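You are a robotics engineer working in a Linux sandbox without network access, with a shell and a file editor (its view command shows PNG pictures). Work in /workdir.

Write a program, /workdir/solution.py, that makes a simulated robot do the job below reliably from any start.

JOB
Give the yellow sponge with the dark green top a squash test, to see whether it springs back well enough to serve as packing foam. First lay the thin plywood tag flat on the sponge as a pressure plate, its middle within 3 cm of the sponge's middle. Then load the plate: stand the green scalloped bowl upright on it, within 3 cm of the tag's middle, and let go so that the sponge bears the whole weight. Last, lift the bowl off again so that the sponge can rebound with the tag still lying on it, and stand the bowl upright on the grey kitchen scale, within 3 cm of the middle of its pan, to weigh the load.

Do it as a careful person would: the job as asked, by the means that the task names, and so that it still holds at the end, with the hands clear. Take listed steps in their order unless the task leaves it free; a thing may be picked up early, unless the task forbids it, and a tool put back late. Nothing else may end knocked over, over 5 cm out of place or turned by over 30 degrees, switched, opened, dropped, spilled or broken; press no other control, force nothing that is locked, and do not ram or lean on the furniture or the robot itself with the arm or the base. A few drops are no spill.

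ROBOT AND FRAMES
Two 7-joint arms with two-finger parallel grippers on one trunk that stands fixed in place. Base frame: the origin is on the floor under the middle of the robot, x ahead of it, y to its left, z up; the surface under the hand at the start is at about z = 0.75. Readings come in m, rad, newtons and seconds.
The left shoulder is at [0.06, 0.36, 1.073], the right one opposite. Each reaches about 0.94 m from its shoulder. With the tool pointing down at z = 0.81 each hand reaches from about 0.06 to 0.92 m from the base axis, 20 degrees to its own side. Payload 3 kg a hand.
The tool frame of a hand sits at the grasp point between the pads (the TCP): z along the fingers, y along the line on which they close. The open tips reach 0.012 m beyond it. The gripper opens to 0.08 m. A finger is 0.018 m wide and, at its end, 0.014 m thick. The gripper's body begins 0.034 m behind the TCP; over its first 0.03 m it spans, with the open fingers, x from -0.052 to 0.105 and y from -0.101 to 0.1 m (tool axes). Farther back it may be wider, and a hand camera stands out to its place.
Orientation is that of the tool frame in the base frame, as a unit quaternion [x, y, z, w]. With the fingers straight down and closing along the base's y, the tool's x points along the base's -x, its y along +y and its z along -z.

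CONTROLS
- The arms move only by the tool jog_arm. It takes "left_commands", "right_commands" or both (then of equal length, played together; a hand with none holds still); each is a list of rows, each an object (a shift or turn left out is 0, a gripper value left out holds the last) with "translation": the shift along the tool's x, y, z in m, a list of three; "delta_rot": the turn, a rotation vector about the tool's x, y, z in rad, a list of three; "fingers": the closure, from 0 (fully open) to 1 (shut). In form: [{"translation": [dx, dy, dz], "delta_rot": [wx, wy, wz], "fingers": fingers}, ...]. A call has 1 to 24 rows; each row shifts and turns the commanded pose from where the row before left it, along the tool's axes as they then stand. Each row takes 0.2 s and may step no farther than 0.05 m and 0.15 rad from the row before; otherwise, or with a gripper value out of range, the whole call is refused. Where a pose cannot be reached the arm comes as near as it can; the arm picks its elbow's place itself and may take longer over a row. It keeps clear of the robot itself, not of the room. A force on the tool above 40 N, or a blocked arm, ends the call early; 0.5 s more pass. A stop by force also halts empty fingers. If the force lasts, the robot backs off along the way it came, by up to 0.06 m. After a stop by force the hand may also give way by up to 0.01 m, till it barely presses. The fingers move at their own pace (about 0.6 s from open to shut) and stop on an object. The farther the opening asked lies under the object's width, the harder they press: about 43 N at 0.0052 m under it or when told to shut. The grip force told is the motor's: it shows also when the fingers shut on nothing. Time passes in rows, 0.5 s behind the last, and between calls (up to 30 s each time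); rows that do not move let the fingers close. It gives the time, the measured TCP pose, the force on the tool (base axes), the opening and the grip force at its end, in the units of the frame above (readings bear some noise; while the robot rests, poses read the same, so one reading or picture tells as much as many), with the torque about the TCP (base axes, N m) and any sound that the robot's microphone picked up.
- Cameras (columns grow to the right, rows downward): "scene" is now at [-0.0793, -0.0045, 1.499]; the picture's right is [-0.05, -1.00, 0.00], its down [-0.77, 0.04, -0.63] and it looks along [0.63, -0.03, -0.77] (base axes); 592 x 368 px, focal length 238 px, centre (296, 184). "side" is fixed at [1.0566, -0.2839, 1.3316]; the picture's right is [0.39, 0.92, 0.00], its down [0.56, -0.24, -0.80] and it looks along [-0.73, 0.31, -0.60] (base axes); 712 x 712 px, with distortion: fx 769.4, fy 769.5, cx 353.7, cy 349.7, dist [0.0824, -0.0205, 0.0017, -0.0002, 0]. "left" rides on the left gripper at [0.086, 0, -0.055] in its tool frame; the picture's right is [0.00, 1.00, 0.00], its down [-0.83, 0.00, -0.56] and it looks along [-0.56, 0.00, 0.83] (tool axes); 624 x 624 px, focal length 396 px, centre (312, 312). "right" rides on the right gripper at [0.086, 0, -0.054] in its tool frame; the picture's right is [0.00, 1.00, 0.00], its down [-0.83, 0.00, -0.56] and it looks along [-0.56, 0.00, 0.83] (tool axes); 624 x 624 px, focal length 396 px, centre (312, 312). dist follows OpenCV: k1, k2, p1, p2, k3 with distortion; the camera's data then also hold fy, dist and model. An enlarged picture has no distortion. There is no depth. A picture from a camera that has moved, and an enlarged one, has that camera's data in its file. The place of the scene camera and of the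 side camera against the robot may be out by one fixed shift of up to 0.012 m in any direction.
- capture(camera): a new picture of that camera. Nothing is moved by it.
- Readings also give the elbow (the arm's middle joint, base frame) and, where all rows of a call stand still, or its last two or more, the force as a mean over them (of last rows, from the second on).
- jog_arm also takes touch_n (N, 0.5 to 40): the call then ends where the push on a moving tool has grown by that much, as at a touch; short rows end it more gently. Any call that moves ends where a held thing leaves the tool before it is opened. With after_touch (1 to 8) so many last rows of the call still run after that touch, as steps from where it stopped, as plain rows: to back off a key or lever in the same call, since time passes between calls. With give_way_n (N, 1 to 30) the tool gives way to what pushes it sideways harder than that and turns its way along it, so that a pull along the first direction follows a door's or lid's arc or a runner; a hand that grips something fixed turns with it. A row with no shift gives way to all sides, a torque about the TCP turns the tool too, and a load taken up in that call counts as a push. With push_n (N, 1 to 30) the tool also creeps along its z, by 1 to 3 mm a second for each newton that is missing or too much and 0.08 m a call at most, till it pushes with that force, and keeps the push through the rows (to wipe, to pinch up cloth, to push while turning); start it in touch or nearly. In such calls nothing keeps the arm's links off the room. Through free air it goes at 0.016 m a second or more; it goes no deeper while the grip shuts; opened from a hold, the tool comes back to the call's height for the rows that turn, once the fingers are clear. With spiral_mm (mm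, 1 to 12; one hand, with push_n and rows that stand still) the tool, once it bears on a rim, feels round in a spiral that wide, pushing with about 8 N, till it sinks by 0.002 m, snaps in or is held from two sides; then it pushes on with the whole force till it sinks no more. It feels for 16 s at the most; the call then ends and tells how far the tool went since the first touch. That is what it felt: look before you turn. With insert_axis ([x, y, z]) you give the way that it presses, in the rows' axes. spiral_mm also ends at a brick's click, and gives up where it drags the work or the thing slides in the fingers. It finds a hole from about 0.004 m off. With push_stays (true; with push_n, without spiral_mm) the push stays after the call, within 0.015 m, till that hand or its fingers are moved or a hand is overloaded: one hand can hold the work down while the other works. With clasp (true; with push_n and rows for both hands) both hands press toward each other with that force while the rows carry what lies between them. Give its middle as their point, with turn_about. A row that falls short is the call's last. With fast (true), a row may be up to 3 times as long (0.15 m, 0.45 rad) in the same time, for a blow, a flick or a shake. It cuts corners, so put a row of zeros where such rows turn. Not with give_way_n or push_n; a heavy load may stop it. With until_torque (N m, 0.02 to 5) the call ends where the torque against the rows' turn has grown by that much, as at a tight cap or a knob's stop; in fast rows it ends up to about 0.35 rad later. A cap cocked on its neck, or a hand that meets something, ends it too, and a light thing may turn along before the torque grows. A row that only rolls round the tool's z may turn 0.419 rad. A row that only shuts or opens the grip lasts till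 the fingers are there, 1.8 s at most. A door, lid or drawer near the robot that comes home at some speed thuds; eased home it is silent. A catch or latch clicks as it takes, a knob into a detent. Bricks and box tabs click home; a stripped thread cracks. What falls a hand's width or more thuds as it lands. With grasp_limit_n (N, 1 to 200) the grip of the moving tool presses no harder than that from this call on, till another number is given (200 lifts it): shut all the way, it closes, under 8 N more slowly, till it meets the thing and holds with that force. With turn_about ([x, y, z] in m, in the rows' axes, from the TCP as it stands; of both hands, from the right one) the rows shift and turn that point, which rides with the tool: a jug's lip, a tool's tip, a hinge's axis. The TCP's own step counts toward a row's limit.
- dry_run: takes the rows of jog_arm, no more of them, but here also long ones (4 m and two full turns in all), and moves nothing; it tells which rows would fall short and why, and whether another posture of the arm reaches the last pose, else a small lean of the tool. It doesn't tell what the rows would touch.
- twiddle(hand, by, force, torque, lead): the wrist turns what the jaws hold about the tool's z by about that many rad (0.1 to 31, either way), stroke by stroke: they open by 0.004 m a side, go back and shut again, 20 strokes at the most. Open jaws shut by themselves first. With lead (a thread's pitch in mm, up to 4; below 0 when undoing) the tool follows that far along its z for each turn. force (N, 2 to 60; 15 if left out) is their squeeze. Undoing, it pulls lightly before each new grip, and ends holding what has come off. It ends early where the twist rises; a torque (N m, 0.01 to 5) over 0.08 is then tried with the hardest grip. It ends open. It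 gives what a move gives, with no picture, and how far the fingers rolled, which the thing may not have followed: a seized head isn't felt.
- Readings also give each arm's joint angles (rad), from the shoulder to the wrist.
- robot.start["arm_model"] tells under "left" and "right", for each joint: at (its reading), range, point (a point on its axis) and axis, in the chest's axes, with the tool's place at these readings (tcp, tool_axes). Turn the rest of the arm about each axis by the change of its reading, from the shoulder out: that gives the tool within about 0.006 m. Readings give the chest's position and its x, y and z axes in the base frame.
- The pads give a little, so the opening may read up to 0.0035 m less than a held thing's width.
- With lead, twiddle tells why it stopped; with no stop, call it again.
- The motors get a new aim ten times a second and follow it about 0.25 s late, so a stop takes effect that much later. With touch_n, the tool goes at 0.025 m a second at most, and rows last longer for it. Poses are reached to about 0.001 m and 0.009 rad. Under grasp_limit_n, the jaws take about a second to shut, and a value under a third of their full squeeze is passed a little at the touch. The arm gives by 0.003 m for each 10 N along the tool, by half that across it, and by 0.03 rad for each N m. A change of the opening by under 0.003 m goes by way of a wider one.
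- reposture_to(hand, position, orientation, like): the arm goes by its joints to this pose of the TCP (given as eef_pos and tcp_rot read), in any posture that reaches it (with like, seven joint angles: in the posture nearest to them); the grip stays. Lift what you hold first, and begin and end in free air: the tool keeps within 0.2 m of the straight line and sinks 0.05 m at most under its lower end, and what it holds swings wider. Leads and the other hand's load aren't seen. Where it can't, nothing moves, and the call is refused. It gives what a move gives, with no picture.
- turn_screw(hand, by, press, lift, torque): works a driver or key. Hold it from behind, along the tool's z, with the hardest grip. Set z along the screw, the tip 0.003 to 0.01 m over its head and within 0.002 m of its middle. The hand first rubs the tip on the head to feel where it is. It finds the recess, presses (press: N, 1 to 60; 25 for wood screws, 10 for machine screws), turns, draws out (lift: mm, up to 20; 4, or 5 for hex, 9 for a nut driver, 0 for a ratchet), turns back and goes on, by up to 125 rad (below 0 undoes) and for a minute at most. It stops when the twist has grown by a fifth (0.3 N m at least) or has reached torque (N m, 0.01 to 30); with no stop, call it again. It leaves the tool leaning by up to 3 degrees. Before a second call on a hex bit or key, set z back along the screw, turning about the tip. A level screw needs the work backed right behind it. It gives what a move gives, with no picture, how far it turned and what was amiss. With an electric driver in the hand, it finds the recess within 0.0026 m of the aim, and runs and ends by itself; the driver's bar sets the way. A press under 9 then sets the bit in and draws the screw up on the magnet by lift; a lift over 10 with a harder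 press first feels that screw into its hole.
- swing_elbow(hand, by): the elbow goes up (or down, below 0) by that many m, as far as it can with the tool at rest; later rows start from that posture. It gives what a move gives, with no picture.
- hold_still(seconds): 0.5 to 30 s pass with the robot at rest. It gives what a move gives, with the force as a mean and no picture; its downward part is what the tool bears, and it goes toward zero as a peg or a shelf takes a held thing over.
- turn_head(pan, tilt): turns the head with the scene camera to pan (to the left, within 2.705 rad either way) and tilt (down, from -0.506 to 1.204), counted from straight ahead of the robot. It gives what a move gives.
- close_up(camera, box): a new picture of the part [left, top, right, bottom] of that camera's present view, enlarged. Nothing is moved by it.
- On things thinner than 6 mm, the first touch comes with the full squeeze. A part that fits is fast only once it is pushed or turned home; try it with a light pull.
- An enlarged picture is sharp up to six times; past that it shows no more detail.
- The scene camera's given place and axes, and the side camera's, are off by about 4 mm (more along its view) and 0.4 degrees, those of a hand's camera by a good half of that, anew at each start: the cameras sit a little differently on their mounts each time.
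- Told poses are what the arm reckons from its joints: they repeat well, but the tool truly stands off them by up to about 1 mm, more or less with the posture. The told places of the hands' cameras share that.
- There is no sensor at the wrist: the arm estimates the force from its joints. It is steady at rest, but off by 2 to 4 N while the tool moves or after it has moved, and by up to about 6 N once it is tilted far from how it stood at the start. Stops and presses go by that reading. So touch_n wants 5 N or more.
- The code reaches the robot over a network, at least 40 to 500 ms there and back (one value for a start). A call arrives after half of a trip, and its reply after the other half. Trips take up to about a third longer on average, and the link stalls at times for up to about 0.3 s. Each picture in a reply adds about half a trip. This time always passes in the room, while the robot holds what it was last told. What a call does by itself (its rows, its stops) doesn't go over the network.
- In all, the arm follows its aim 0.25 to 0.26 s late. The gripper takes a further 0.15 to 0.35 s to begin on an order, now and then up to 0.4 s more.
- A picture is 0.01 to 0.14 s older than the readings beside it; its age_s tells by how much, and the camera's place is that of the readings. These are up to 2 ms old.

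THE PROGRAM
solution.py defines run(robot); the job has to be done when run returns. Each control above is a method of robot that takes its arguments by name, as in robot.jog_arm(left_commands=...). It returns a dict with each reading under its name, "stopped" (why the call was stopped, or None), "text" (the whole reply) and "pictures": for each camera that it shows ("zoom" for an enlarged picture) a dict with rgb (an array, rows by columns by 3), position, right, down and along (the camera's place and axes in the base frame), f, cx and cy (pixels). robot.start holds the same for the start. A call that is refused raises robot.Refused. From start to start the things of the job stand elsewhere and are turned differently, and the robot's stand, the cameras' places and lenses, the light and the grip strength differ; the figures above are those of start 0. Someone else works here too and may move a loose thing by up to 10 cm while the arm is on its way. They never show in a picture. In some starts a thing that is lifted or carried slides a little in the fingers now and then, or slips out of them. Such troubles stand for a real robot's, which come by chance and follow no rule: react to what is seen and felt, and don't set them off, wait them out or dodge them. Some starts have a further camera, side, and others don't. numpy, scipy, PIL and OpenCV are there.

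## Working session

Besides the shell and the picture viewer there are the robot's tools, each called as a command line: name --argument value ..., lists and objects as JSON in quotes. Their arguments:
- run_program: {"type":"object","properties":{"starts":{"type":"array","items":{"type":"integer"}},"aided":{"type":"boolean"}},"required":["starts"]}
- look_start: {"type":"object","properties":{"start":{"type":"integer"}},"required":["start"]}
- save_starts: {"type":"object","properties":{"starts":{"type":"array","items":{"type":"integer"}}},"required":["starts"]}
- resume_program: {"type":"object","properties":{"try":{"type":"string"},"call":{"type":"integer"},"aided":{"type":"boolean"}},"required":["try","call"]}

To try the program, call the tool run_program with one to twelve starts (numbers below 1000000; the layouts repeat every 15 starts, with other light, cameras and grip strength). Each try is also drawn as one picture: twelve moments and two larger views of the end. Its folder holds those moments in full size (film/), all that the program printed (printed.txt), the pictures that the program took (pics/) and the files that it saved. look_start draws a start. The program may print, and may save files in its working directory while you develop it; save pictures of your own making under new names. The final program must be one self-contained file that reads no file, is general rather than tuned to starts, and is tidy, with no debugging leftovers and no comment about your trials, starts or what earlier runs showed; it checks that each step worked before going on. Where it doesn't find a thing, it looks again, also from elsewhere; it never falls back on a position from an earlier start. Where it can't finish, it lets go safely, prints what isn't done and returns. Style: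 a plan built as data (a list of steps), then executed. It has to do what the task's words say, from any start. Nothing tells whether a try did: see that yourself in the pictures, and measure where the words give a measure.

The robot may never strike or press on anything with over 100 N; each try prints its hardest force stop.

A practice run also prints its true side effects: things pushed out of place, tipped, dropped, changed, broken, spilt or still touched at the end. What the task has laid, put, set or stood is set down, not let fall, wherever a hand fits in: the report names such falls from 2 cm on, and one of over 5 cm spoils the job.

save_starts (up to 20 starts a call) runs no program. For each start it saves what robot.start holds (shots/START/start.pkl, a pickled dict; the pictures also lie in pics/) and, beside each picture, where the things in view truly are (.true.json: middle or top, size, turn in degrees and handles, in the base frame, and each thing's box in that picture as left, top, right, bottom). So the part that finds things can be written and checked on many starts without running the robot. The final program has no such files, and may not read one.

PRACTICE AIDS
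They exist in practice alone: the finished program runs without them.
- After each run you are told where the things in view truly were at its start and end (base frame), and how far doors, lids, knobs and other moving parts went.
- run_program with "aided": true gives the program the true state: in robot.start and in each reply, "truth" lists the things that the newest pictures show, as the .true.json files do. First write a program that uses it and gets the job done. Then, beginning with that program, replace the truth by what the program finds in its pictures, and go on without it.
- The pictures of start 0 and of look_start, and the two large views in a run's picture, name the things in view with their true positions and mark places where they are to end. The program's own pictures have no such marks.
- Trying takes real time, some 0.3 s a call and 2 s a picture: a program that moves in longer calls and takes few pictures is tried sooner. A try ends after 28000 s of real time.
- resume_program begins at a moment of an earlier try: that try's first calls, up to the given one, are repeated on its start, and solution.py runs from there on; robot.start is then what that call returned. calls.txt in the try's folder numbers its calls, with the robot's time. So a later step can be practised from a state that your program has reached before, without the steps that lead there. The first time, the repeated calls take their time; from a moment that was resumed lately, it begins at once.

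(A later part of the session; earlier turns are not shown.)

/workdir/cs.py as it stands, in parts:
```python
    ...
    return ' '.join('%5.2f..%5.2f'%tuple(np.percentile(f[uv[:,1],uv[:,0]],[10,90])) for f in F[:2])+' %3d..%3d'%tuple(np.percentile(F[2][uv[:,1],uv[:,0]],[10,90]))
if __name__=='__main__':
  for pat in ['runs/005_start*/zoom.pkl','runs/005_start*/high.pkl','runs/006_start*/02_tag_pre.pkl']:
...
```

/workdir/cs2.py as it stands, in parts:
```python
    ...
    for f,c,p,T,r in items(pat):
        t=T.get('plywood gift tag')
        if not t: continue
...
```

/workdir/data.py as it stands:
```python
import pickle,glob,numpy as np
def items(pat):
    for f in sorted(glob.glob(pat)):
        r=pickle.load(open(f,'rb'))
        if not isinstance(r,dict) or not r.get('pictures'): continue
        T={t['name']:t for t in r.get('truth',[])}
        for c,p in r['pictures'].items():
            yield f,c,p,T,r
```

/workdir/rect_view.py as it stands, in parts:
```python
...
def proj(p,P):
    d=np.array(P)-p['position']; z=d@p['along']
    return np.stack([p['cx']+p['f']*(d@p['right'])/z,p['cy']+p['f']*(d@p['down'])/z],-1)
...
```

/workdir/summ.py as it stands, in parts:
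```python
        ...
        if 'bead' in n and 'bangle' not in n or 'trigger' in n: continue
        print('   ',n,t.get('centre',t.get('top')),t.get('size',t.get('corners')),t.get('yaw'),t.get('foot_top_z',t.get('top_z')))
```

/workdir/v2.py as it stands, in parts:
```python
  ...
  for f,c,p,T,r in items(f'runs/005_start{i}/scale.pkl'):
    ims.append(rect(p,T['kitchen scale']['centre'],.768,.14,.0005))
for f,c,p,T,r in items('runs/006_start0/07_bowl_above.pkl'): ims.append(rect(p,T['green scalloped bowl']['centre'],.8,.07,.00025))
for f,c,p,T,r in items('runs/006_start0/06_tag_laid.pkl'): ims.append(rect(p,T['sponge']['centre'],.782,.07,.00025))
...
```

View /workdir/v/m.png

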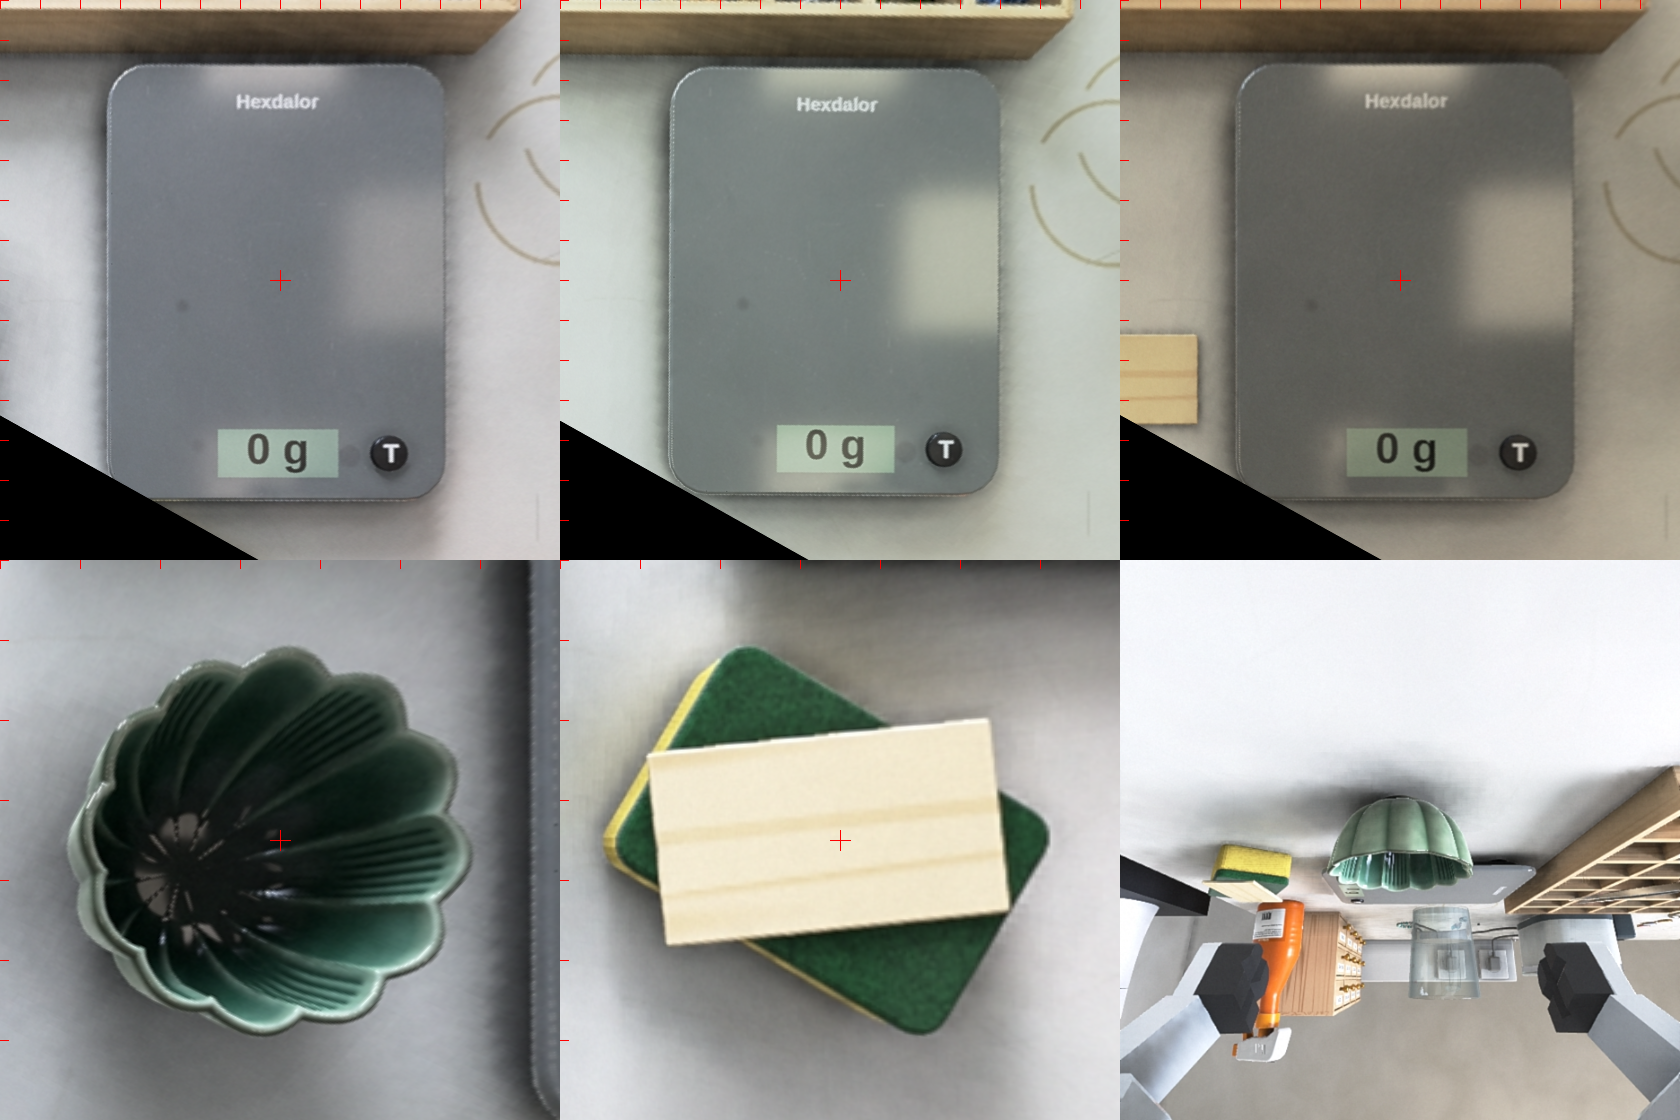

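```bash
mkdir -p /workdir/src && cd /workdir && cat > src/a_head.py <<'E'
"""Squash test of a sponge: tag on the sponge, bowl on the tag, then bowl on the scale.

Things are found in pictures by colour and then fitted by their outlines. The head camera
gives the overview, the hand camera the exact places. The plan at the end of this file is
a list of steps, each with a check of its result.
"""
from dataclasses import dataclass, replace
from typing import Callable

import cv2
import numpy as np
from scipy.spatial.transform import Rotation

TABLE = 0.75
WORK_AREA = ((0.16, 0.92), (-0.50, 0.56))
CELL = 0.004
UP = np.array([0.0, 0.0, 1.0])

E
cat > src/b_vision.py <<'E'

# ---------------------------------------------------------------- shapes of the things

def slab(length, width, corner, bottom, top):
    """Edge points of a plate with rounded corners."""
    angles = np.radians([quarter * 90 + part for quarter in range(4) for part in (1, 30, 60, 89)])
    rays = np.stack([np.cos(angles), np.sin(angles)], 1)
    ring = np.sign(rays) * (np.array([length, width]) / 2 - corner) + corner * rays
    return np.vstack([np.c_[ring, np.full(len(ring), z)] for z in (bottom, top)])


def turned(profile):
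    """Surface points of a round body, given as pairs of radius and height."""
    angles = np.linspace(0, 2 * np.pi, 36, endpoint=False)
    return np.array([[r * np.cos(a), r * np.sin(a), z] for r, z in profile for a in angles])


@dataclass(frozen=True, eq=False)
class Model:
    """What a thing looks like. Its origin is the middle of its underside, x is its length."""
    name: str
    points: np.ndarray
    layer: str
    hidden_by: tuple = ()
    slack: float = 0.002
    turns: tuple = tuple(np.radians(np.arange(0, 180, 15)))

    @property
    def height(self):
        return self.points[:, 2].max()


TAG = Model("tag", slab(0.085, 0.048, 0.0002, 0.0005, 0.003), "wood", ("glaze",))
SPONGE = Model("sponge", slab(0.093, 0.064, 0.007, 0.025, 0.032), "scourer", ("wood", "glaze"))
BOWL = Model("bowl", turned([(0.015, 0), (0.026, 0.006), (0.036, 0.015), (0.043, 0.028),
                             (0.047, 0.047), (0.0465, 0.05)]), "glaze", slack=0.0035, turns=(0.0,))
SCALE = Model("scale", slab(0.218, 0.168, 0.018, 0.016, 0.018), "shade", ("glaze", "scourer"), 0.003)
DISPLAY = Model("display", slab(0.024, 0.060, 0.0002, 0.0179, 0.018), "display")
DISPLAY_TO_MIDDLE = 0.086
MIDDLE_TO_PAN = 0.018


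@dataclass(frozen=True, eq=False)
class Pose:
    """A frame in the base frame."""
    at: np.ndarray
    axes: np.ndarray

    @staticmethod
    def level(x, y, z, yaw=0.0):
        return Pose(np.array([x, y, z], float), Rotation.from_euler("z", yaw).as_matrix())

    @property
    def yaw(self):
        return np.arctan2(self.axes[1, 0], self.axes[0, 0])

    @property
    def tilt(self):
        return np.arccos(np.clip(self.axes[2, 2], -1, 1))

    def place(self, points):
        return self.at + np.asarray(points) @ self.axes.T

    def nudged(self, change):
        return Pose(self.at + change[:3], Rotation.from_rotvec(change[3:]).as_matrix() @ self.axes)


def apart(a, b):
    """Level distance between two points."""
    return float(np.hypot(a[0] - b[0], a[1] - b[1]))


def ramp(value, low, high):
    return np.clip((value - low) / (high - low), 0, 1)


GRID = np.stack(np.meshgrid(*(np.arange(*span, CELL) for span in WORK_AREA), indexing="ij"), -1)


def grid_at(height):
    return np.dstack([GRID, np.full(GRID.shape[:2], height)])


# ---------------------------------------------------------------- pictures

ON_TABLE, UPRIGHT, FREE = (0, 1, 5), (0, 1, 2, 5), (0, 1, 2, 3, 4, 5)


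@dataclass
class Match:
    """A fitted pose, the share of its outline in view, and the share of that on an edge."""
    pose: Pose
    in_view: float
    support: float

    @property
    def good(self):
        return self.in_view >= 0.3 and self.support >= 0.7

    @property
    def merit(self):
        return self.support + 0.3 * self.in_view


class View:
    """A picture, split into layers that tell how much each pixel looks like each material."""

    def __init__(self, picture):
        self.eye = np.array(picture["position"])
        self.axes = np.array([picture[key] for key in ("right", "down", "along")])
        self.focal = picture["f"]
        self.centre = np.array([picture["cx"], picture["cy"]])
        red, green, blue = cv2.split(self.against_table(picture["rgb"]))
        greenness, yellowness, light = green - red, green - blue, (red + green + blue) / 3
        glare = ramp(picture["rgb"][..., :2].min(2).astype(np.float32), 240, 248)
        scourer = ramp(greenness, 0.25, 0.4) * ramp(yellowness, 0.27, 0.35)
        self.layers = {
            "wood": (ramp(yellowness - greenness, 0.07, 0.14) * ramp(yellowness, 0.62, 0.5)
                     * np.maximum(ramp(greenness, 0.02, -0.02), glare) * ramp(light, -1.0, -0.7)),
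            "scourer": scourer,
            "glaze": (np.maximum(ramp(greenness, 0.06, 0.13) * ramp(light, -0.3, -0.55),
                                 ramp(light, -1.5, -1.9)) * ramp(yellowness, 0.37, 0.29)),
            "display": (ramp(greenness, 0.03, 0.08) * ramp(greenness, 0.35, 0.25)
                        * ramp(yellowness, 0.03, 0.08) * ramp(light, -1.0, -0.7)),
            "shade": light,
            "tint": np.hypot(greenness, yellowness) * (1 - glare),
            "seen": np.ones_like(light),
        }

    @staticmethod
    def against_table(rgb):
        """Logarithms of the colours, with the highlights spread out and the pale table as zero."""
        value = np.minimum(cv2.GaussianBlur(rgb.astype(np.float32), (0, 0), 0.9), 252.5) / 255
        value = np.minimum(value, 0.8) + 0.2 * np.arctanh(ramp(value, 0.8, 1.0))
        logs = np.log(value + 0.015)
        some = logs[::6, ::6].reshape(-1, 3)
        some = some[some.mean(1) >= np.percentile(some.mean(1), 35)]
        plain = (np.ptp(some, axis=1) < 0.3) & (some.max(1) < 0.05)
        pale = some[plain] if plain.sum() > 50 else some
        white = np.median(pale - pale.mean(1, keepdims=True), 0) + np.percentile(pale.mean(1), 70)
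        return (logs - white).astype(np.float32)

    def pixels(self, points):
        local = (points - self.eye) @ self.axes.T
        return self.centre + self.focal * local[..., :2] / np.maximum(local[..., 2:], 1e-3)

    def read(self, layer, pixels):
        layer = self.layers[layer] if isinstance(layer, str) else layer
        return cv2.remap(layer, pixels.astype(np.float32), None, cv2.INTER_LINEAR)

    def hide(self, points, margin):
        """Marks what lies behind the body with these corner points as not seen."""
        hull = cv2.convexHull(np.clip(self.pixels(points), -5000, 5000).astype(np.int32))
        cv2.fillConvexPoly(self.layers["seen"], hull, 0)
        cv2.polylines(self.layers["seen"], [hull], True, 0, 2 * margin)

    def covered(self, model, pixels):
        """How far something else keeps these pixels from showing the thing."""
        return np.max([1 - self.read("seen", pixels)]
                      + [self.read(layer, pixels) for layer in model.hidden_by], 0)

    def scan(self, model, base, count=3):
        """The likeliest level poses at this height: its colour inside the outline, none around."""
        pixels = self.pixels(grid_at(base + model.height))
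        own = self.read(model.layer, pixels) * self.read("seen", pixels)
        other = np.clip(1 - own - self.covered(model, pixels), 0, 1)
        half = int(np.abs(model.points).max() * 1.3 / CELL) + 5
        scores = []
        for yaw in model.turns:
            corners = Pose.level(0, 0, 0, yaw).place(model.points)[:, 1::-1] / CELL + half
            inside = np.zeros((2 * half + 1,) * 2, np.float32)
            cv2.fillConvexPoly(inside, cv2.convexHull((corners * 16).astype(np.int32)), 1, shift=4)
            ring = cv2.dilate(inside, np.ones((7, 7), np.uint8)) - inside
            scores.append(cv2.filter2D(own, -1, inside / inside.sum() - ring / ring.sum())
                          - cv2.filter2D(other, -1, 0.5 * inside / inside.sum()))
        best, turn = np.max(scores, 0), np.argmax(scores, 0)
        poses = []
        for _ in range(count):
            cell = np.unravel_index(best.argmax(), best.shape)
            if best[cell] < 0.05:
                break
            poses.append(Pose.level(*GRID[cell], base, model.turns[turn[cell]]))
            best[np.linalg.norm(GRID - GRID[cell], axis=2) < 0.04] = 0
        return poses

    def outline(self, model, pose, count=80):
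        """Evenly spread points of the model's outline, and their outward normals in the picture."""
        order = cv2.convexHull(self.pixels(pose.place(model.points)).astype(np.float32),
                               returnPoints=False)[:, 0]
        loop = model.points[np.r_[order, order[0]]]
        way = np.r_[0, np.cumsum(np.linalg.norm(np.diff(loop, axis=0), axis=1))]
        stops = (np.arange(count) + 0.5) / count * way[-1]
        side = np.searchsorted(way, stops) - 1
        along = np.diff(self.pixels(pose.place(loop)), axis=0)[side]
        normals = along[:, ::-1] * [1, -1] / (np.linalg.norm(along, axis=1, keepdims=True) + 1e-9)
        return np.stack([np.interp(stops, way, part) for part in loop.T], 1), normals

    def edges(self, model, pixels, normals, reach, step):
        """For each outline point: the offset of its edge, whether it has one, whether it shows."""
        offsets = np.arange(-round(reach / step) - 2, round(reach / step) + 3) * step
        lines = pixels[:, None] + normals[:, None] * offsets[:, None]
        profile, covered = self.read(model.layer, lines), self.covered(model, lines)
        drop = profile[:, :-4] - profile[:, 4:]
        if model.layer == "shade":
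            drop = np.tanh(4 * np.abs(drop))
        drop = drop * (self.read("seen", lines[:, :-4]) > 0.99) * (covered[:, 4:] < 0.5)
        offsets = offsets[2:-2]
        peak = np.argmax(drop * (1 - 0.4 * np.abs(offsets) / reach), 1)
        near = np.clip(drop, 1e-6, None) ** 2 * (np.abs(offsets - offsets[peak, None]) < 3.5 * step)
        found = drop[np.arange(len(peak)), peak] > 0.3
        shows = covered[:, len(offsets) // 2 + 5] < 0.5
        return near @ offsets / near.sum(1), found, shows

    def fit(self, model, pose, freedom=ON_TABLE, reach=0.014):
        """Draws the model's outline onto the edges in the picture, from a pose within reach."""
        if (pose.at - self.eye) @ self.axes[2] < 0.05:
            return Match(pose, 0, 0)
        scale = self.focal / np.linalg.norm(pose.at - self.eye)
        step, slack = max(0.7, 0.0004 * scale), max(1.2, model.slack * scale)
        moves = np.diag([1, 1, 1, 25, 25, 25])[list(freedom)] * 1e-3
        for span in np.geomspace(reach * scale, 2 * slack, 5).tolist() + [2 * slack]:
            points, normals = self.outline(model, pose)
            pixels = self.pixels(pose.place(points))
            offsets, found, shows = self.edges(model, pixels, normals, span, step)
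            slopes = np.stack([((self.pixels(pose.nudged(move).place(points)) - pixels) * normals).sum(1)
                               for move in moves], 1)
            change = np.zeros(len(moves))
            for width in (span, span / 2, span / 4, span / 4):
                weighted = slopes.T * found / (1 + ((offsets - slopes @ change) / width) ** 2) ** 2
                change = np.linalg.solve(weighted @ slopes + 0.2 * (scale / 1000) ** 2 * np.eye(len(moves)),
                                         weighted @ offsets)
            pose = pose.nudged(change @ moves)
        on_edge = found & (np.abs(offsets - slopes @ change) < slack)
        shows |= on_edge
        return Match(pose, shows.mean(), on_edge.sum() / max(shows.sum(), 1))

    def find(self, model, bases=(TABLE,), freedom=ON_TABLE, guess=None):
        """The thing's best fit, at the guess or anywhere at these heights; None if it isn't seen."""
        if guess is not None:
            match = self.fit(model, guess, freedom)
            if match.good and match.support > 0.85:
                return match
        starts = [] if guess is None else [guess]
        if model is SCALE:
            for display in self.scan(DISPLAY, TABLE, 4):
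                display = self.fit(DISPLAY, display, reach=0.006).pose
                for yaw in (display.yaw, display.yaw + np.pi):
                    facing = Pose.level(*display.at, yaw)
                    starts.append(replace(facing, at=facing.place([DISPLAY_TO_MIDDLE, 0, 0])))
        else:
            starts += [pose for base in bases for pose in self.scan(model, base)]
        matches = [match for start in starts if (match := self.fit(model, start, freedom)).good]
        return max(matches, key=lambda match: match.merit, default=None)

E
cat > build.sh <<'E'
#!/bin/sh
cd /workdir; cat src/*.py > core.py
E
chmod +x build.sh; ./build.sh
cat > tv.py <<'E'
import sys,time,importlib
from data import *
from core import *
from scipy.spatial.transform import Rotation as Ro
NM={TAG:'plywood gift tag',SPONGE:'sponge',BOWL:'green scalloped bowl',SCALE:'kitchen scale'}
def tp(m,T):
    t=T.get(NM[m])
    if not t: return None
    c=t['centre']
    if m is SPONGE:
        k=np.array(t['corners'])[:,:2]; e=k-np.roll(k,1,0); e=e[np.argmax(np.linalg.norm(e,axis=1))]
        return Pose.level(c[0],c[1],t['top_z']-.032,np.arctan2(e[1],e[0]))
    return Pose.level(c[0],c[1],t['foot_top_z'][0],np.radians(t['yaw']+(90 if m is SCALE else 0)))
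def err(m,M,t):
    if M is None: return 'NONE'.ljust(34)
    d=(M.pose.at-t.at)*1000; per=2*np.pi if m is SCALE else np.pi
    dy=0 if m is BOWL else np.degrees((M.pose.yaw-t.yaw+per/2)%per-per/2)
    return '%4.0f %4.0f %3.0f y%4.0f t%2.0f v%.2f s%.2f'%(*d,dy,np.degrees(M.pose.tilt),M.in_view,M.support)
def draw(p,V,res):
    im=p['rgb'].copy()
    im[V.layers['seen']<.5]//=2
    for m,M in res:
        if M is None: continue
        pts,n=V.outline(m,M.pose)
        for q in V.pixels(M.pose.place(pts)): cv2.circle(im,tuple(np.clip(q,-99,9999).round().astype(int).tolist()),1,(255,0,0),-1)
    return im
if __name__=='__main__':
  ims=[]
  for pat in sys.argv[1:]:
    for f,c,p,T,r in items(pat):
        t0=time.time(); V=View(p); o=f[9:-4].ljust(14); res=[]
        for m in NM:
            t=tp(m,T)
            M=V.find(m); res.append((m,M))
            o+='|'+(err(m,M,t) if t else ('-' if M is None else 'FALSE?').ljust(34))
        print(o,'%.2f'%(time.time()-t0)); ims.append(draw(p,V,res))
E
python3 tv.py 'runs/005_start*/zoom.pkl' 'runs/005_start*/high.pkl'
```

```text
start0/zoom   |  -3    2   0 y  -0 t 0 v1.00 s0.97|NONE                              |  -3    0   0 y   0 t 0 v1.00 s0.70|-                                  0.29
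start1/zoom   |   9   -6   0 y  -0 t 0 v1.00 s1.00|NONE                              |NONE                              |FALSE?                             0.30
start10/zoom  |   6   10   0 y   2 t 0 v1.00 s0.91|NONE                              |   9   12   0 y   0 t 0 v1.00 s0.71|FALSE?                             0.29
start11/zoom  |NONE                              |NONE                              |NONE                              |FALSE?                             0.30
start2/zoom   |  -1    6   0 y  -0 t 0 v1.00 s1.00|NONE                              |NONE                              |FALSE?                             0.30
start3/zoom   |   1   -2   0 y  -0 t 0 v1.00 s0.99|NONE                              |   3   -3   0 y   0 t 0 v1.00 s0.71|FALSE?                             0.29
start4/zoom   |  -6   -1   0 y  -0 t 0 v1.00 s1.00|NONE                              |NONE                              |FALSE?                             0.29
start5/zoom   |   7   -8   0 y   1 t 0 v1.00 s0.99|NONE                              |NONE                              |FALSE?                             0.29
start6/zoom   |  -2    9   0 y   0 t 0 v1.00 s1.00|   1    7   0 y   1 t 0 v1.00 s0.75|  -2   12   0 y   0 t 0 v1.00 s0.74|FALSE?                             0.29
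start7/zoom   |   4    2   0 y  -0 t 0 v1.00 s1.00|NONE                              |NONE                              |-                                  0.27
start8/zoom   |   1   -9   0 y  -0 t 0 v1.00 s1.00|  -1  -11   0 y  -0 t 0 v0.76 s1.00|   3   -6   0 y   0 t 0 v1.00 s0.85|-                                  0.28
start9/zoom   |  -0   -3   0 y  -0 t 0 v1.00 s1.00|NONE                              |NONE                              |-                                  0.28
start0/high   |  -1    0   0 y   0 t 0 v1.00 s0.99|  -1    1   0 y  -0 t 0 v0.97 s0.91|   2    1   0 y   0 t 0 v1.00 s0.74|  -1    2   0 y  -0 t 0 v1.00 s0.75 0.33
start1/high   |  -4    3   0 y  -0 t 0 v1.00 s1.00|  -6    3   0 y  -0 t 0 v1.00 s0.88|NONE                              |NONE                               0.30
start10/high  |   2   -3   0 y   1 t 0 v1.00 s0.85|NONE                              |NONE                              |   1   -3   0 y   0 t 0 v1.00 s0.80 0.32
start11/high  |  -2   -0   0 y  -0 t 0 v1.00 s0.99|  -1    0   0 y   1 t 0 v0.97 s0.73|   2    2   0 y   0 t 0 v1.00 s0.80|   0    1   0 y  -0 t 0 v1.00 s0.90 0.30
start2/high   |   1   -0   0 y  -1 t 0 v1.00 s1.00|  -1    1   0 y   0 t 0 v0.95 s1.00|NONE                              |NONE                               0.30
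start3/high   |   1   -4   0 y   0 t 0 v1.00 s1.00|NONE                              |   3   -2   0 y   0 t 0 v1.00 s0.70|   3   -2   0 y   0 t 0 v1.00 s0.91 0.29
start4/high   |  -2    1   0 y  -0 t 0 v1.00 s0.99|   1    2   0 y  -0 t 0 v0.97 s0.72|NONE                              |  -1    3   0 y   0 t 0 v1.00 s0.86 0.29
start5/high   |  -4   -2   0 y   0 t 0 v1.00 s0.71|NONE                              |NONE                              |  -3    2   0 y   0 t 0 v1.00 s0.71 0.30
start6/high   |   2   -1   0 y   0 t 0 v1.00 s0.97|NONE                              |NONE                              |   4    1   0 y   0 t 0 v1.00 s0.91 0.30
start7/high   |  -1   -0   0 y   0 t 0 v1.00 s1.00|NONE                              |NONE                              |   0   -0   0 y   0 t 0 v1.00 s0.84 0.29
start8/high   |  -1   -4   0 y  -0 t 0 v1.00 s1.00|  -1   -7   0 y   0 t 0 v0.45 s0.92|   2   -3   0 y   0 t 0 v1.00 s0.71|-                                  0.27
start9/high   |  -3   -1   0 y  -1 t 0 v1.00 s1.00|  -2   -2   0 y   0 t 0 v0.97 s0.73|NONE                              |   0   -1   0 y  -1 t 0 v1.00 s0.79 0.28
```

```bash
cd /workdir && cat > vl.py <<'E'
from tv import *
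rows=[]
for pat in sys.argv[1:]:
  for f,c,p,T,r in items(pat):
    V=View(p); res=[]
    for m in NM:
        t=tp(m,T)
        if t: res.append((m,V.fit(m,t)))
    L=V.layers
    a=(np.dstack([L['wood'],L['scourer'],L['glaze']])*255).astype(np.uint8)
    a=np.maximum(a,(L['display'][...,None]*[160,160,0]).astype(np.uint8))
    im=np.hstack([draw(p,V,res),a]); rows.append(cv2.resize(im,(1800,int(1800*im.shape[0]/im.shape[1]))))
cv2.imwrite('v/m.png',np.vstack(rows)[...,::-1])
E
python3 vl.py runs/005_start11/zoom.pkl runs/005_start5/high.pkl
```

```text
(no output)
```

View /workdir/v/m.png

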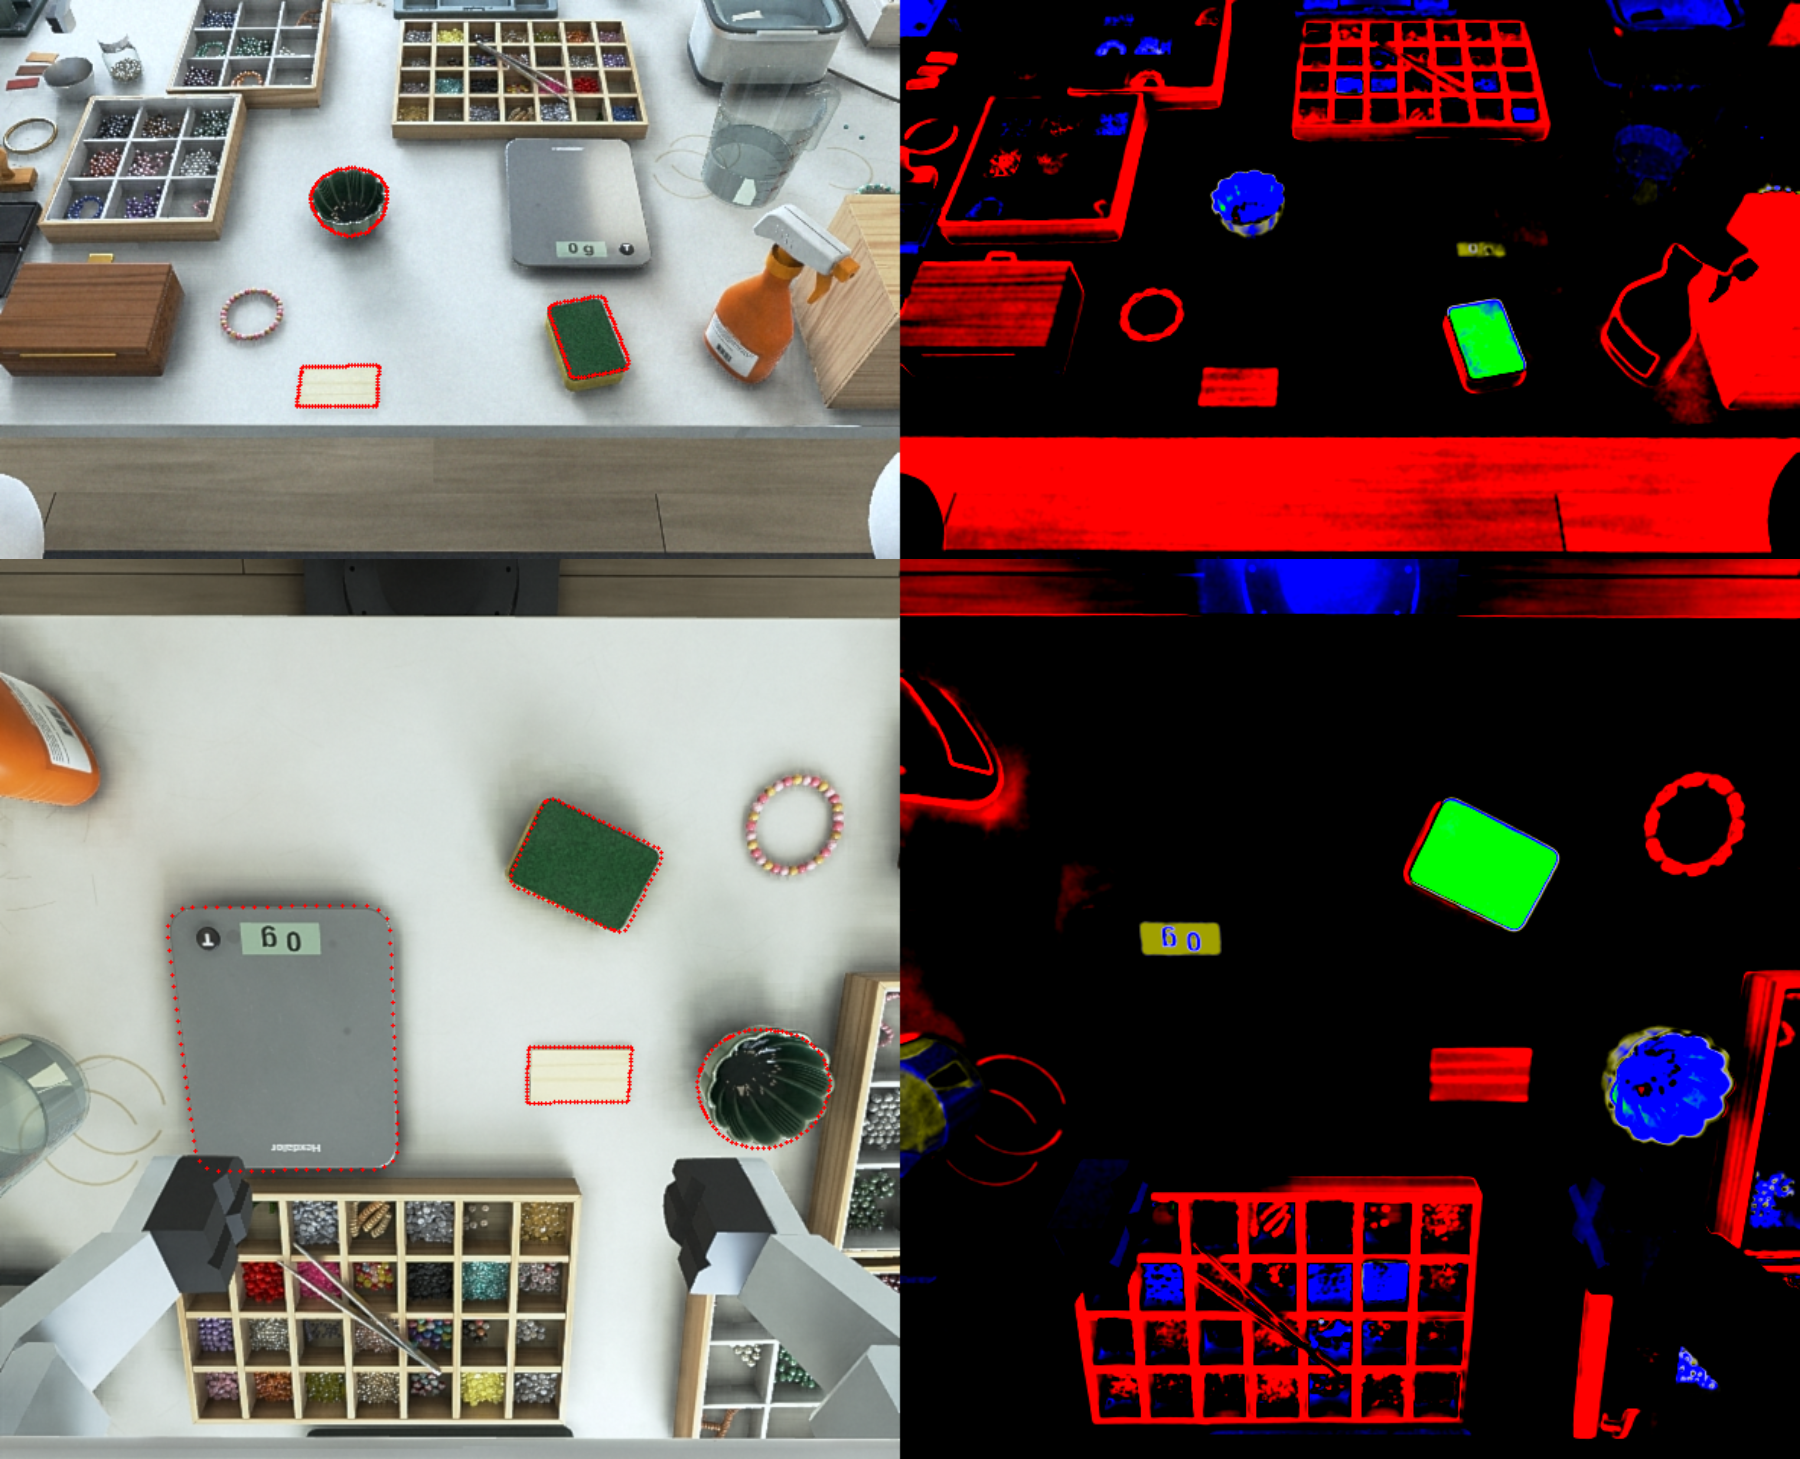

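```bash
cd /workdir && python3 - <<'E'
s=open('src/b_vision.py').read()
a=s.index('        scourer = ramp(');b=s.index('    @staticmethod\n    def against_table')
s=s[:a]+'''        wood = (ramp(yellowness - greenness, 0.04, 0.13) * ramp(yellowness, 0.62, 0.5)
                * np.maximum(ramp(greenness, 0.03, -0.01), glare) * ramp(light, -0.75, -0.5))
        glaze = np.maximum(ramp(greenness, 0.04, 0.10) * ramp(light, -0.05, -0.25), ramp(light, -1.3, -1.7))
        scourer = ramp(greenness, 0.25, 0.4) * ramp(yellowness, 0.27, 0.35)
        self.layers = {
            "wood": without_specks(wood),
            "scourer": scourer,
            "glaze": without_specks(glaze * ramp(yellowness, 0.37, 0.29)),
            "display": (ramp(greenness, 0.03, 0.08) * ramp(greenness, 0.35, 0.25)
                        * ramp(yellowness, 0.03, 0.08) * ramp(light, -1.0, -0.7)),
            "shade": light,
            "tint": np.hypot(greenness, yellowness) * (1 - glare),
            "seen": np.ones_like(light),
        }

'''+s[b:]
s=s.replace('''GRID = np.stack''','''def without_specks(layer):
    filled = cv2.morphologyEx(layer, cv2.MORPH_CLOSE, np.ones((3, 3), np.uint8))
    return cv2.morphologyEx(filled, cv2.MORPH_OPEN, np.ones((6, 6), np.uint8)[:5, :5])


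GRID = np.stack''').replace('np.ones((6, 6), np.uint8)[:5, :5]','np.ones((5, 5), np.uint8)')
open('src/b_vision.py','w').write(s)
s=open('data.py').read()
s=s.replace("        for c,p in","        if f.endswith('zoom.pkl'): T={t['name']:t for t in pickle.load(open(f.replace('zoom','scene'),'rb'))['truth']}\n        for c,p in")
open('data.py','w').write(s)
E
./build.sh; python3 tv.py 'runs/005_start*/zoom.pkl' 'runs/005_start*/high.pkl'
```

```text
start0/zoom   |  -4    1   0 y  -1 t 0 v1.00 s1.00|NONE                              |  -6    0   0 y   0 t 0 v1.00 s0.95|-                                  0.25
start1/zoom   |   9   -7   0 y  -0 t 0 v1.00 s1.00|NONE                              |  12   -6   0 y   0 t 0 v1.00 s0.94|FALSE?                             0.27
start10/zoom  |   6   10   0 y   1 t 0 v1.00 s0.99|NONE                              |  10   12   0 y   0 t 0 v1.00 s0.96|FALSE?                             0.25
start11/zoom  |  -7   -8   0 y  -0 t 0 v1.00 s0.99|NONE                              |  -8   -9   0 y   0 t 0 v1.00 s0.81|FALSE?                             0.25
start2/zoom   |  -2    7   0 y  -0 t 0 v1.00 s1.00|NONE                              |   1    9   0 y   0 t 0 v1.00 s0.91|FALSE?                             0.25
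start3/zoom   |   1   -2   0 y  -0 t 0 v1.00 s1.00|NONE                              |   2   -2   0 y   0 t 0 v1.00 s0.96|FALSE?                             0.25
start4/zoom   |  -6   -1   0 y  -0 t 0 v1.00 s1.00|NONE                              |  -6   -1   0 y   0 t 0 v1.00 s0.82|FALSE?                             0.25
start5/zoom   |   6   -8   0 y  -0 t 0 v1.00 s1.00|NONE                              |   4   -8   0 y   0 t 0 v1.00 s0.91|FALSE?                             0.24
start6/zoom   |  -2    9   0 y   0 t 0 v1.00 s1.00|NONE                              |  -2   13   0 y   0 t 0 v1.00 s0.82|FALSE?                             0.24
start7/zoom   |   4    2   0 y  -1 t 0 v1.00 s1.00|NONE                              |   7    2   0 y   0 t 0 v1.00 s0.93|-                                  0.23
start8/zoom   |   1   -8   0 y   0 t 0 v1.00 s0.93|  -1  -11   0 y  -2 t 0 v0.93 s0.73|   3   -6   0 y   0 t 0 v1.00 s0.99|-                                  0.24
start9/zoom   |   0   -3   0 y  -0 t 0 v1.00 s1.00|NONE                              |   2   -1   0 y   0 t 0 v1.00 s0.80|-                                  0.23
start0/high   |  -2    0   0 y  -0 t 0 v1.00 s1.00|NONE                              |  -0    0   0 y   0 t 0 v1.00 s0.91|  -1    2   0 y   0 t 0 v1.00 s0.78 0.27
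start1/high   |  -5    2   0 y  -1 t 0 v1.00 s1.00|  -5    2   0 y  -1 t 0 v0.99 s0.77|  -1    4   0 y   0 t 0 v1.00 s0.90|NONE                               0.26
start10/high  |   1   -3   0 y  -0 t 0 v1.00 s1.00|NONE                              |   0   -3   0 y   0 t 0 v1.00 s0.72|   1   -3   0 y   0 t 0 v1.00 s0.80 0.26
start11/high  |  -2   -0   0 y  -0 t 0 v1.00 s1.00|NONE                              |   1    2   0 y   0 t 0 v1.00 s0.96|  -0    1   0 y  -0 t 0 v1.00 s0.91 0.26
start2/high   |   1    1   0 y  -1 t 0 v1.00 s0.84|   1    1   0 y   0 t 0 v0.75 s0.92|   5    4   0 y   0 t 0 v1.00 s0.93|NONE                               0.27
start3/high   |   1   -4   0 y  -0 t 0 v1.00 s1.00|NONE                              |   1   -2   0 y   0 t 0 v1.00 s0.93|   3   -2   0 y   0 t 0 v1.00 s0.91 0.26
start4/high   |  -1    1   0 y  -0 t 0 v1.00 s1.00|NONE                              |   1    0   0 y   0 t 0 v1.00 s0.80|  -1    3   0 y   0 t 0 v1.00 s0.88 0.27
start5/high   |  -4   -2   0 y  -1 t 0 v1.00 s0.96|NONE                              |  -2   -2   0 y   0 t 0 v1.00 s0.74|  -3    2   0 y   0 t 0 v0.96 s0.73 0.25
start6/high   |   2   -1   0 y   0 t 0 v1.00 s1.00|NONE                              |   2   -1   0 y   0 t 0 v1.00 s0.74|   4    1   0 y   0 t 0 v1.00 s0.91 0.25
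start7/high   |  -2   -1   0 y   0 t 0 v1.00 s0.71|NONE                              |NONE                              |   0   -0   0 y   0 t 0 v1.00 s0.84 0.25
start8/high   |  -1   -4   0 y  -0 t 0 v1.00 s1.00|  -2   -6   0 y  -0 t 0 v0.46 s1.00|  -1   -4   0 y   0 t 0 v1.00 s0.95|-                                  0.25
start9/high   |  -4   -0   0 y  -1 t 0 v1.00 s0.89|NONE                              |   0    2   0 y   0 t 0 v1.00 s0.81|   0   -1   0 y  -1 t 0 v1.00 s0.78 0.26
```

```bash
cd /workdir && cat > vz.py <<'E'
from tv import *
rows=[]
m={'tag':TAG,'sponge':SPONGE,'bowl':BOWL,'scale':SCALE}[sys.argv[1]]
for pat in sys.argv[2:]:
  for f,c,p,T,r in items(pat):
    V=View(p); t=tp(m,T)
    if not t: continue
    M=V.fit(m,t); print(f,err(m,M,t))
    q=V.pixels(t.place(m.points)); c0=(q.min(0)+q.max(0))/2; h=np.ptp(q,axis=0).max()*.7; S=300; k=S/2/h
    A=np.array([[k,0,S/2-k*c0[0]],[0,k,S/2-k*c0[1]]])
    L=V.layers
    a=(np.dstack([L['wood'],L['scourer'],L['glaze']])*255).astype(np.uint8)
    ims=[cv2.warpAffine(i,A,(S,S),flags=cv2.INTER_NEAREST) for i in (p['rgb'],a)]
    pts,n=V.outline(m,M.pose)
    for q in V.pixels(M.pose.place(pts)):
        for i in ims: cv2.circle(i,tuple((A@[*q,1]).round().astype(int).tolist()),1,(255,0,255),-1)
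    rows.append(np.hstack(ims))
while len(rows)%3: rows.append(rows[0]*0)
cv2.imwrite('v/m.png',np.vstack([np.hstack(rows[i:i+3]) for i in range(0,len(rows),3)])[...,::-1])
E
python3 vz.py sponge runs/005_start{0,5,7}/{zoom,high}.pkl; cp v/m.png v/a.png; python3 vz.py bowl runs/005_start{6,7,10}/{zoom,high}.pkl;  cp v/m.png v/b.png; python3 vz.py tag runs/005_start{2,7,9}/high.pkl; python3 -c "
import cv2,numpy as np
cv2.imwrite('v/m.png',np.vstack([cv2.imread('v/%s.png'%n) for n in 'abm']))"
```

```text
runs/005_start0/zoom.pkl   -1    1   0 y   0 t 0 v1.00 s0.46
runs/005_start0/high.pkl   -0   -1   0 y   0 t 0 v0.95 s0.53
runs/005_start5/zoom.pkl    7   -7   0 y   0 t 0 v1.00 s0.46
runs/005_start5/high.pkl   -0    1   0 y   3 t 0 v1.00 s0.54
runs/005_start7/zoom.pkl    8    3   0 y  -0 t 0 v1.00 s0.46
runs/005_start7/high.pkl    1    3   0 y   1 t 0 v1.00 s0.50
runs/005_start6/zoom.pkl   -2   13   0 y   0 t 0 v1.00 s0.80
runs/005_start6/high.pkl    2   -1   0 y   0 t 0 v1.00 s0.76
runs/005_start7/zoom.pkl    7    2   0 y   0 t 0 v1.00 s0.93
runs/005_start7/high.pkl    1    4   0 y   0 t 0 v1.00 s0.59
runs/005_start10/zoom.pkl   10   12   0 y   0 t 0 v1.00 s0.94
runs/005_start10/high.pkl    0   -3   0 y   0 t 0 v1.00 s0.70
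runs/005_start2/high.pkl    1    1   0 y  -1 t 0 v1.00 s0.84
runs/005_start7/high.pkl   -2   -1   0 y   0 t 0 v1.00 s0.74
runs/005_start9/high.pkl   -4   -0   0 y  -1 t 0 v1.00 s0.89
```

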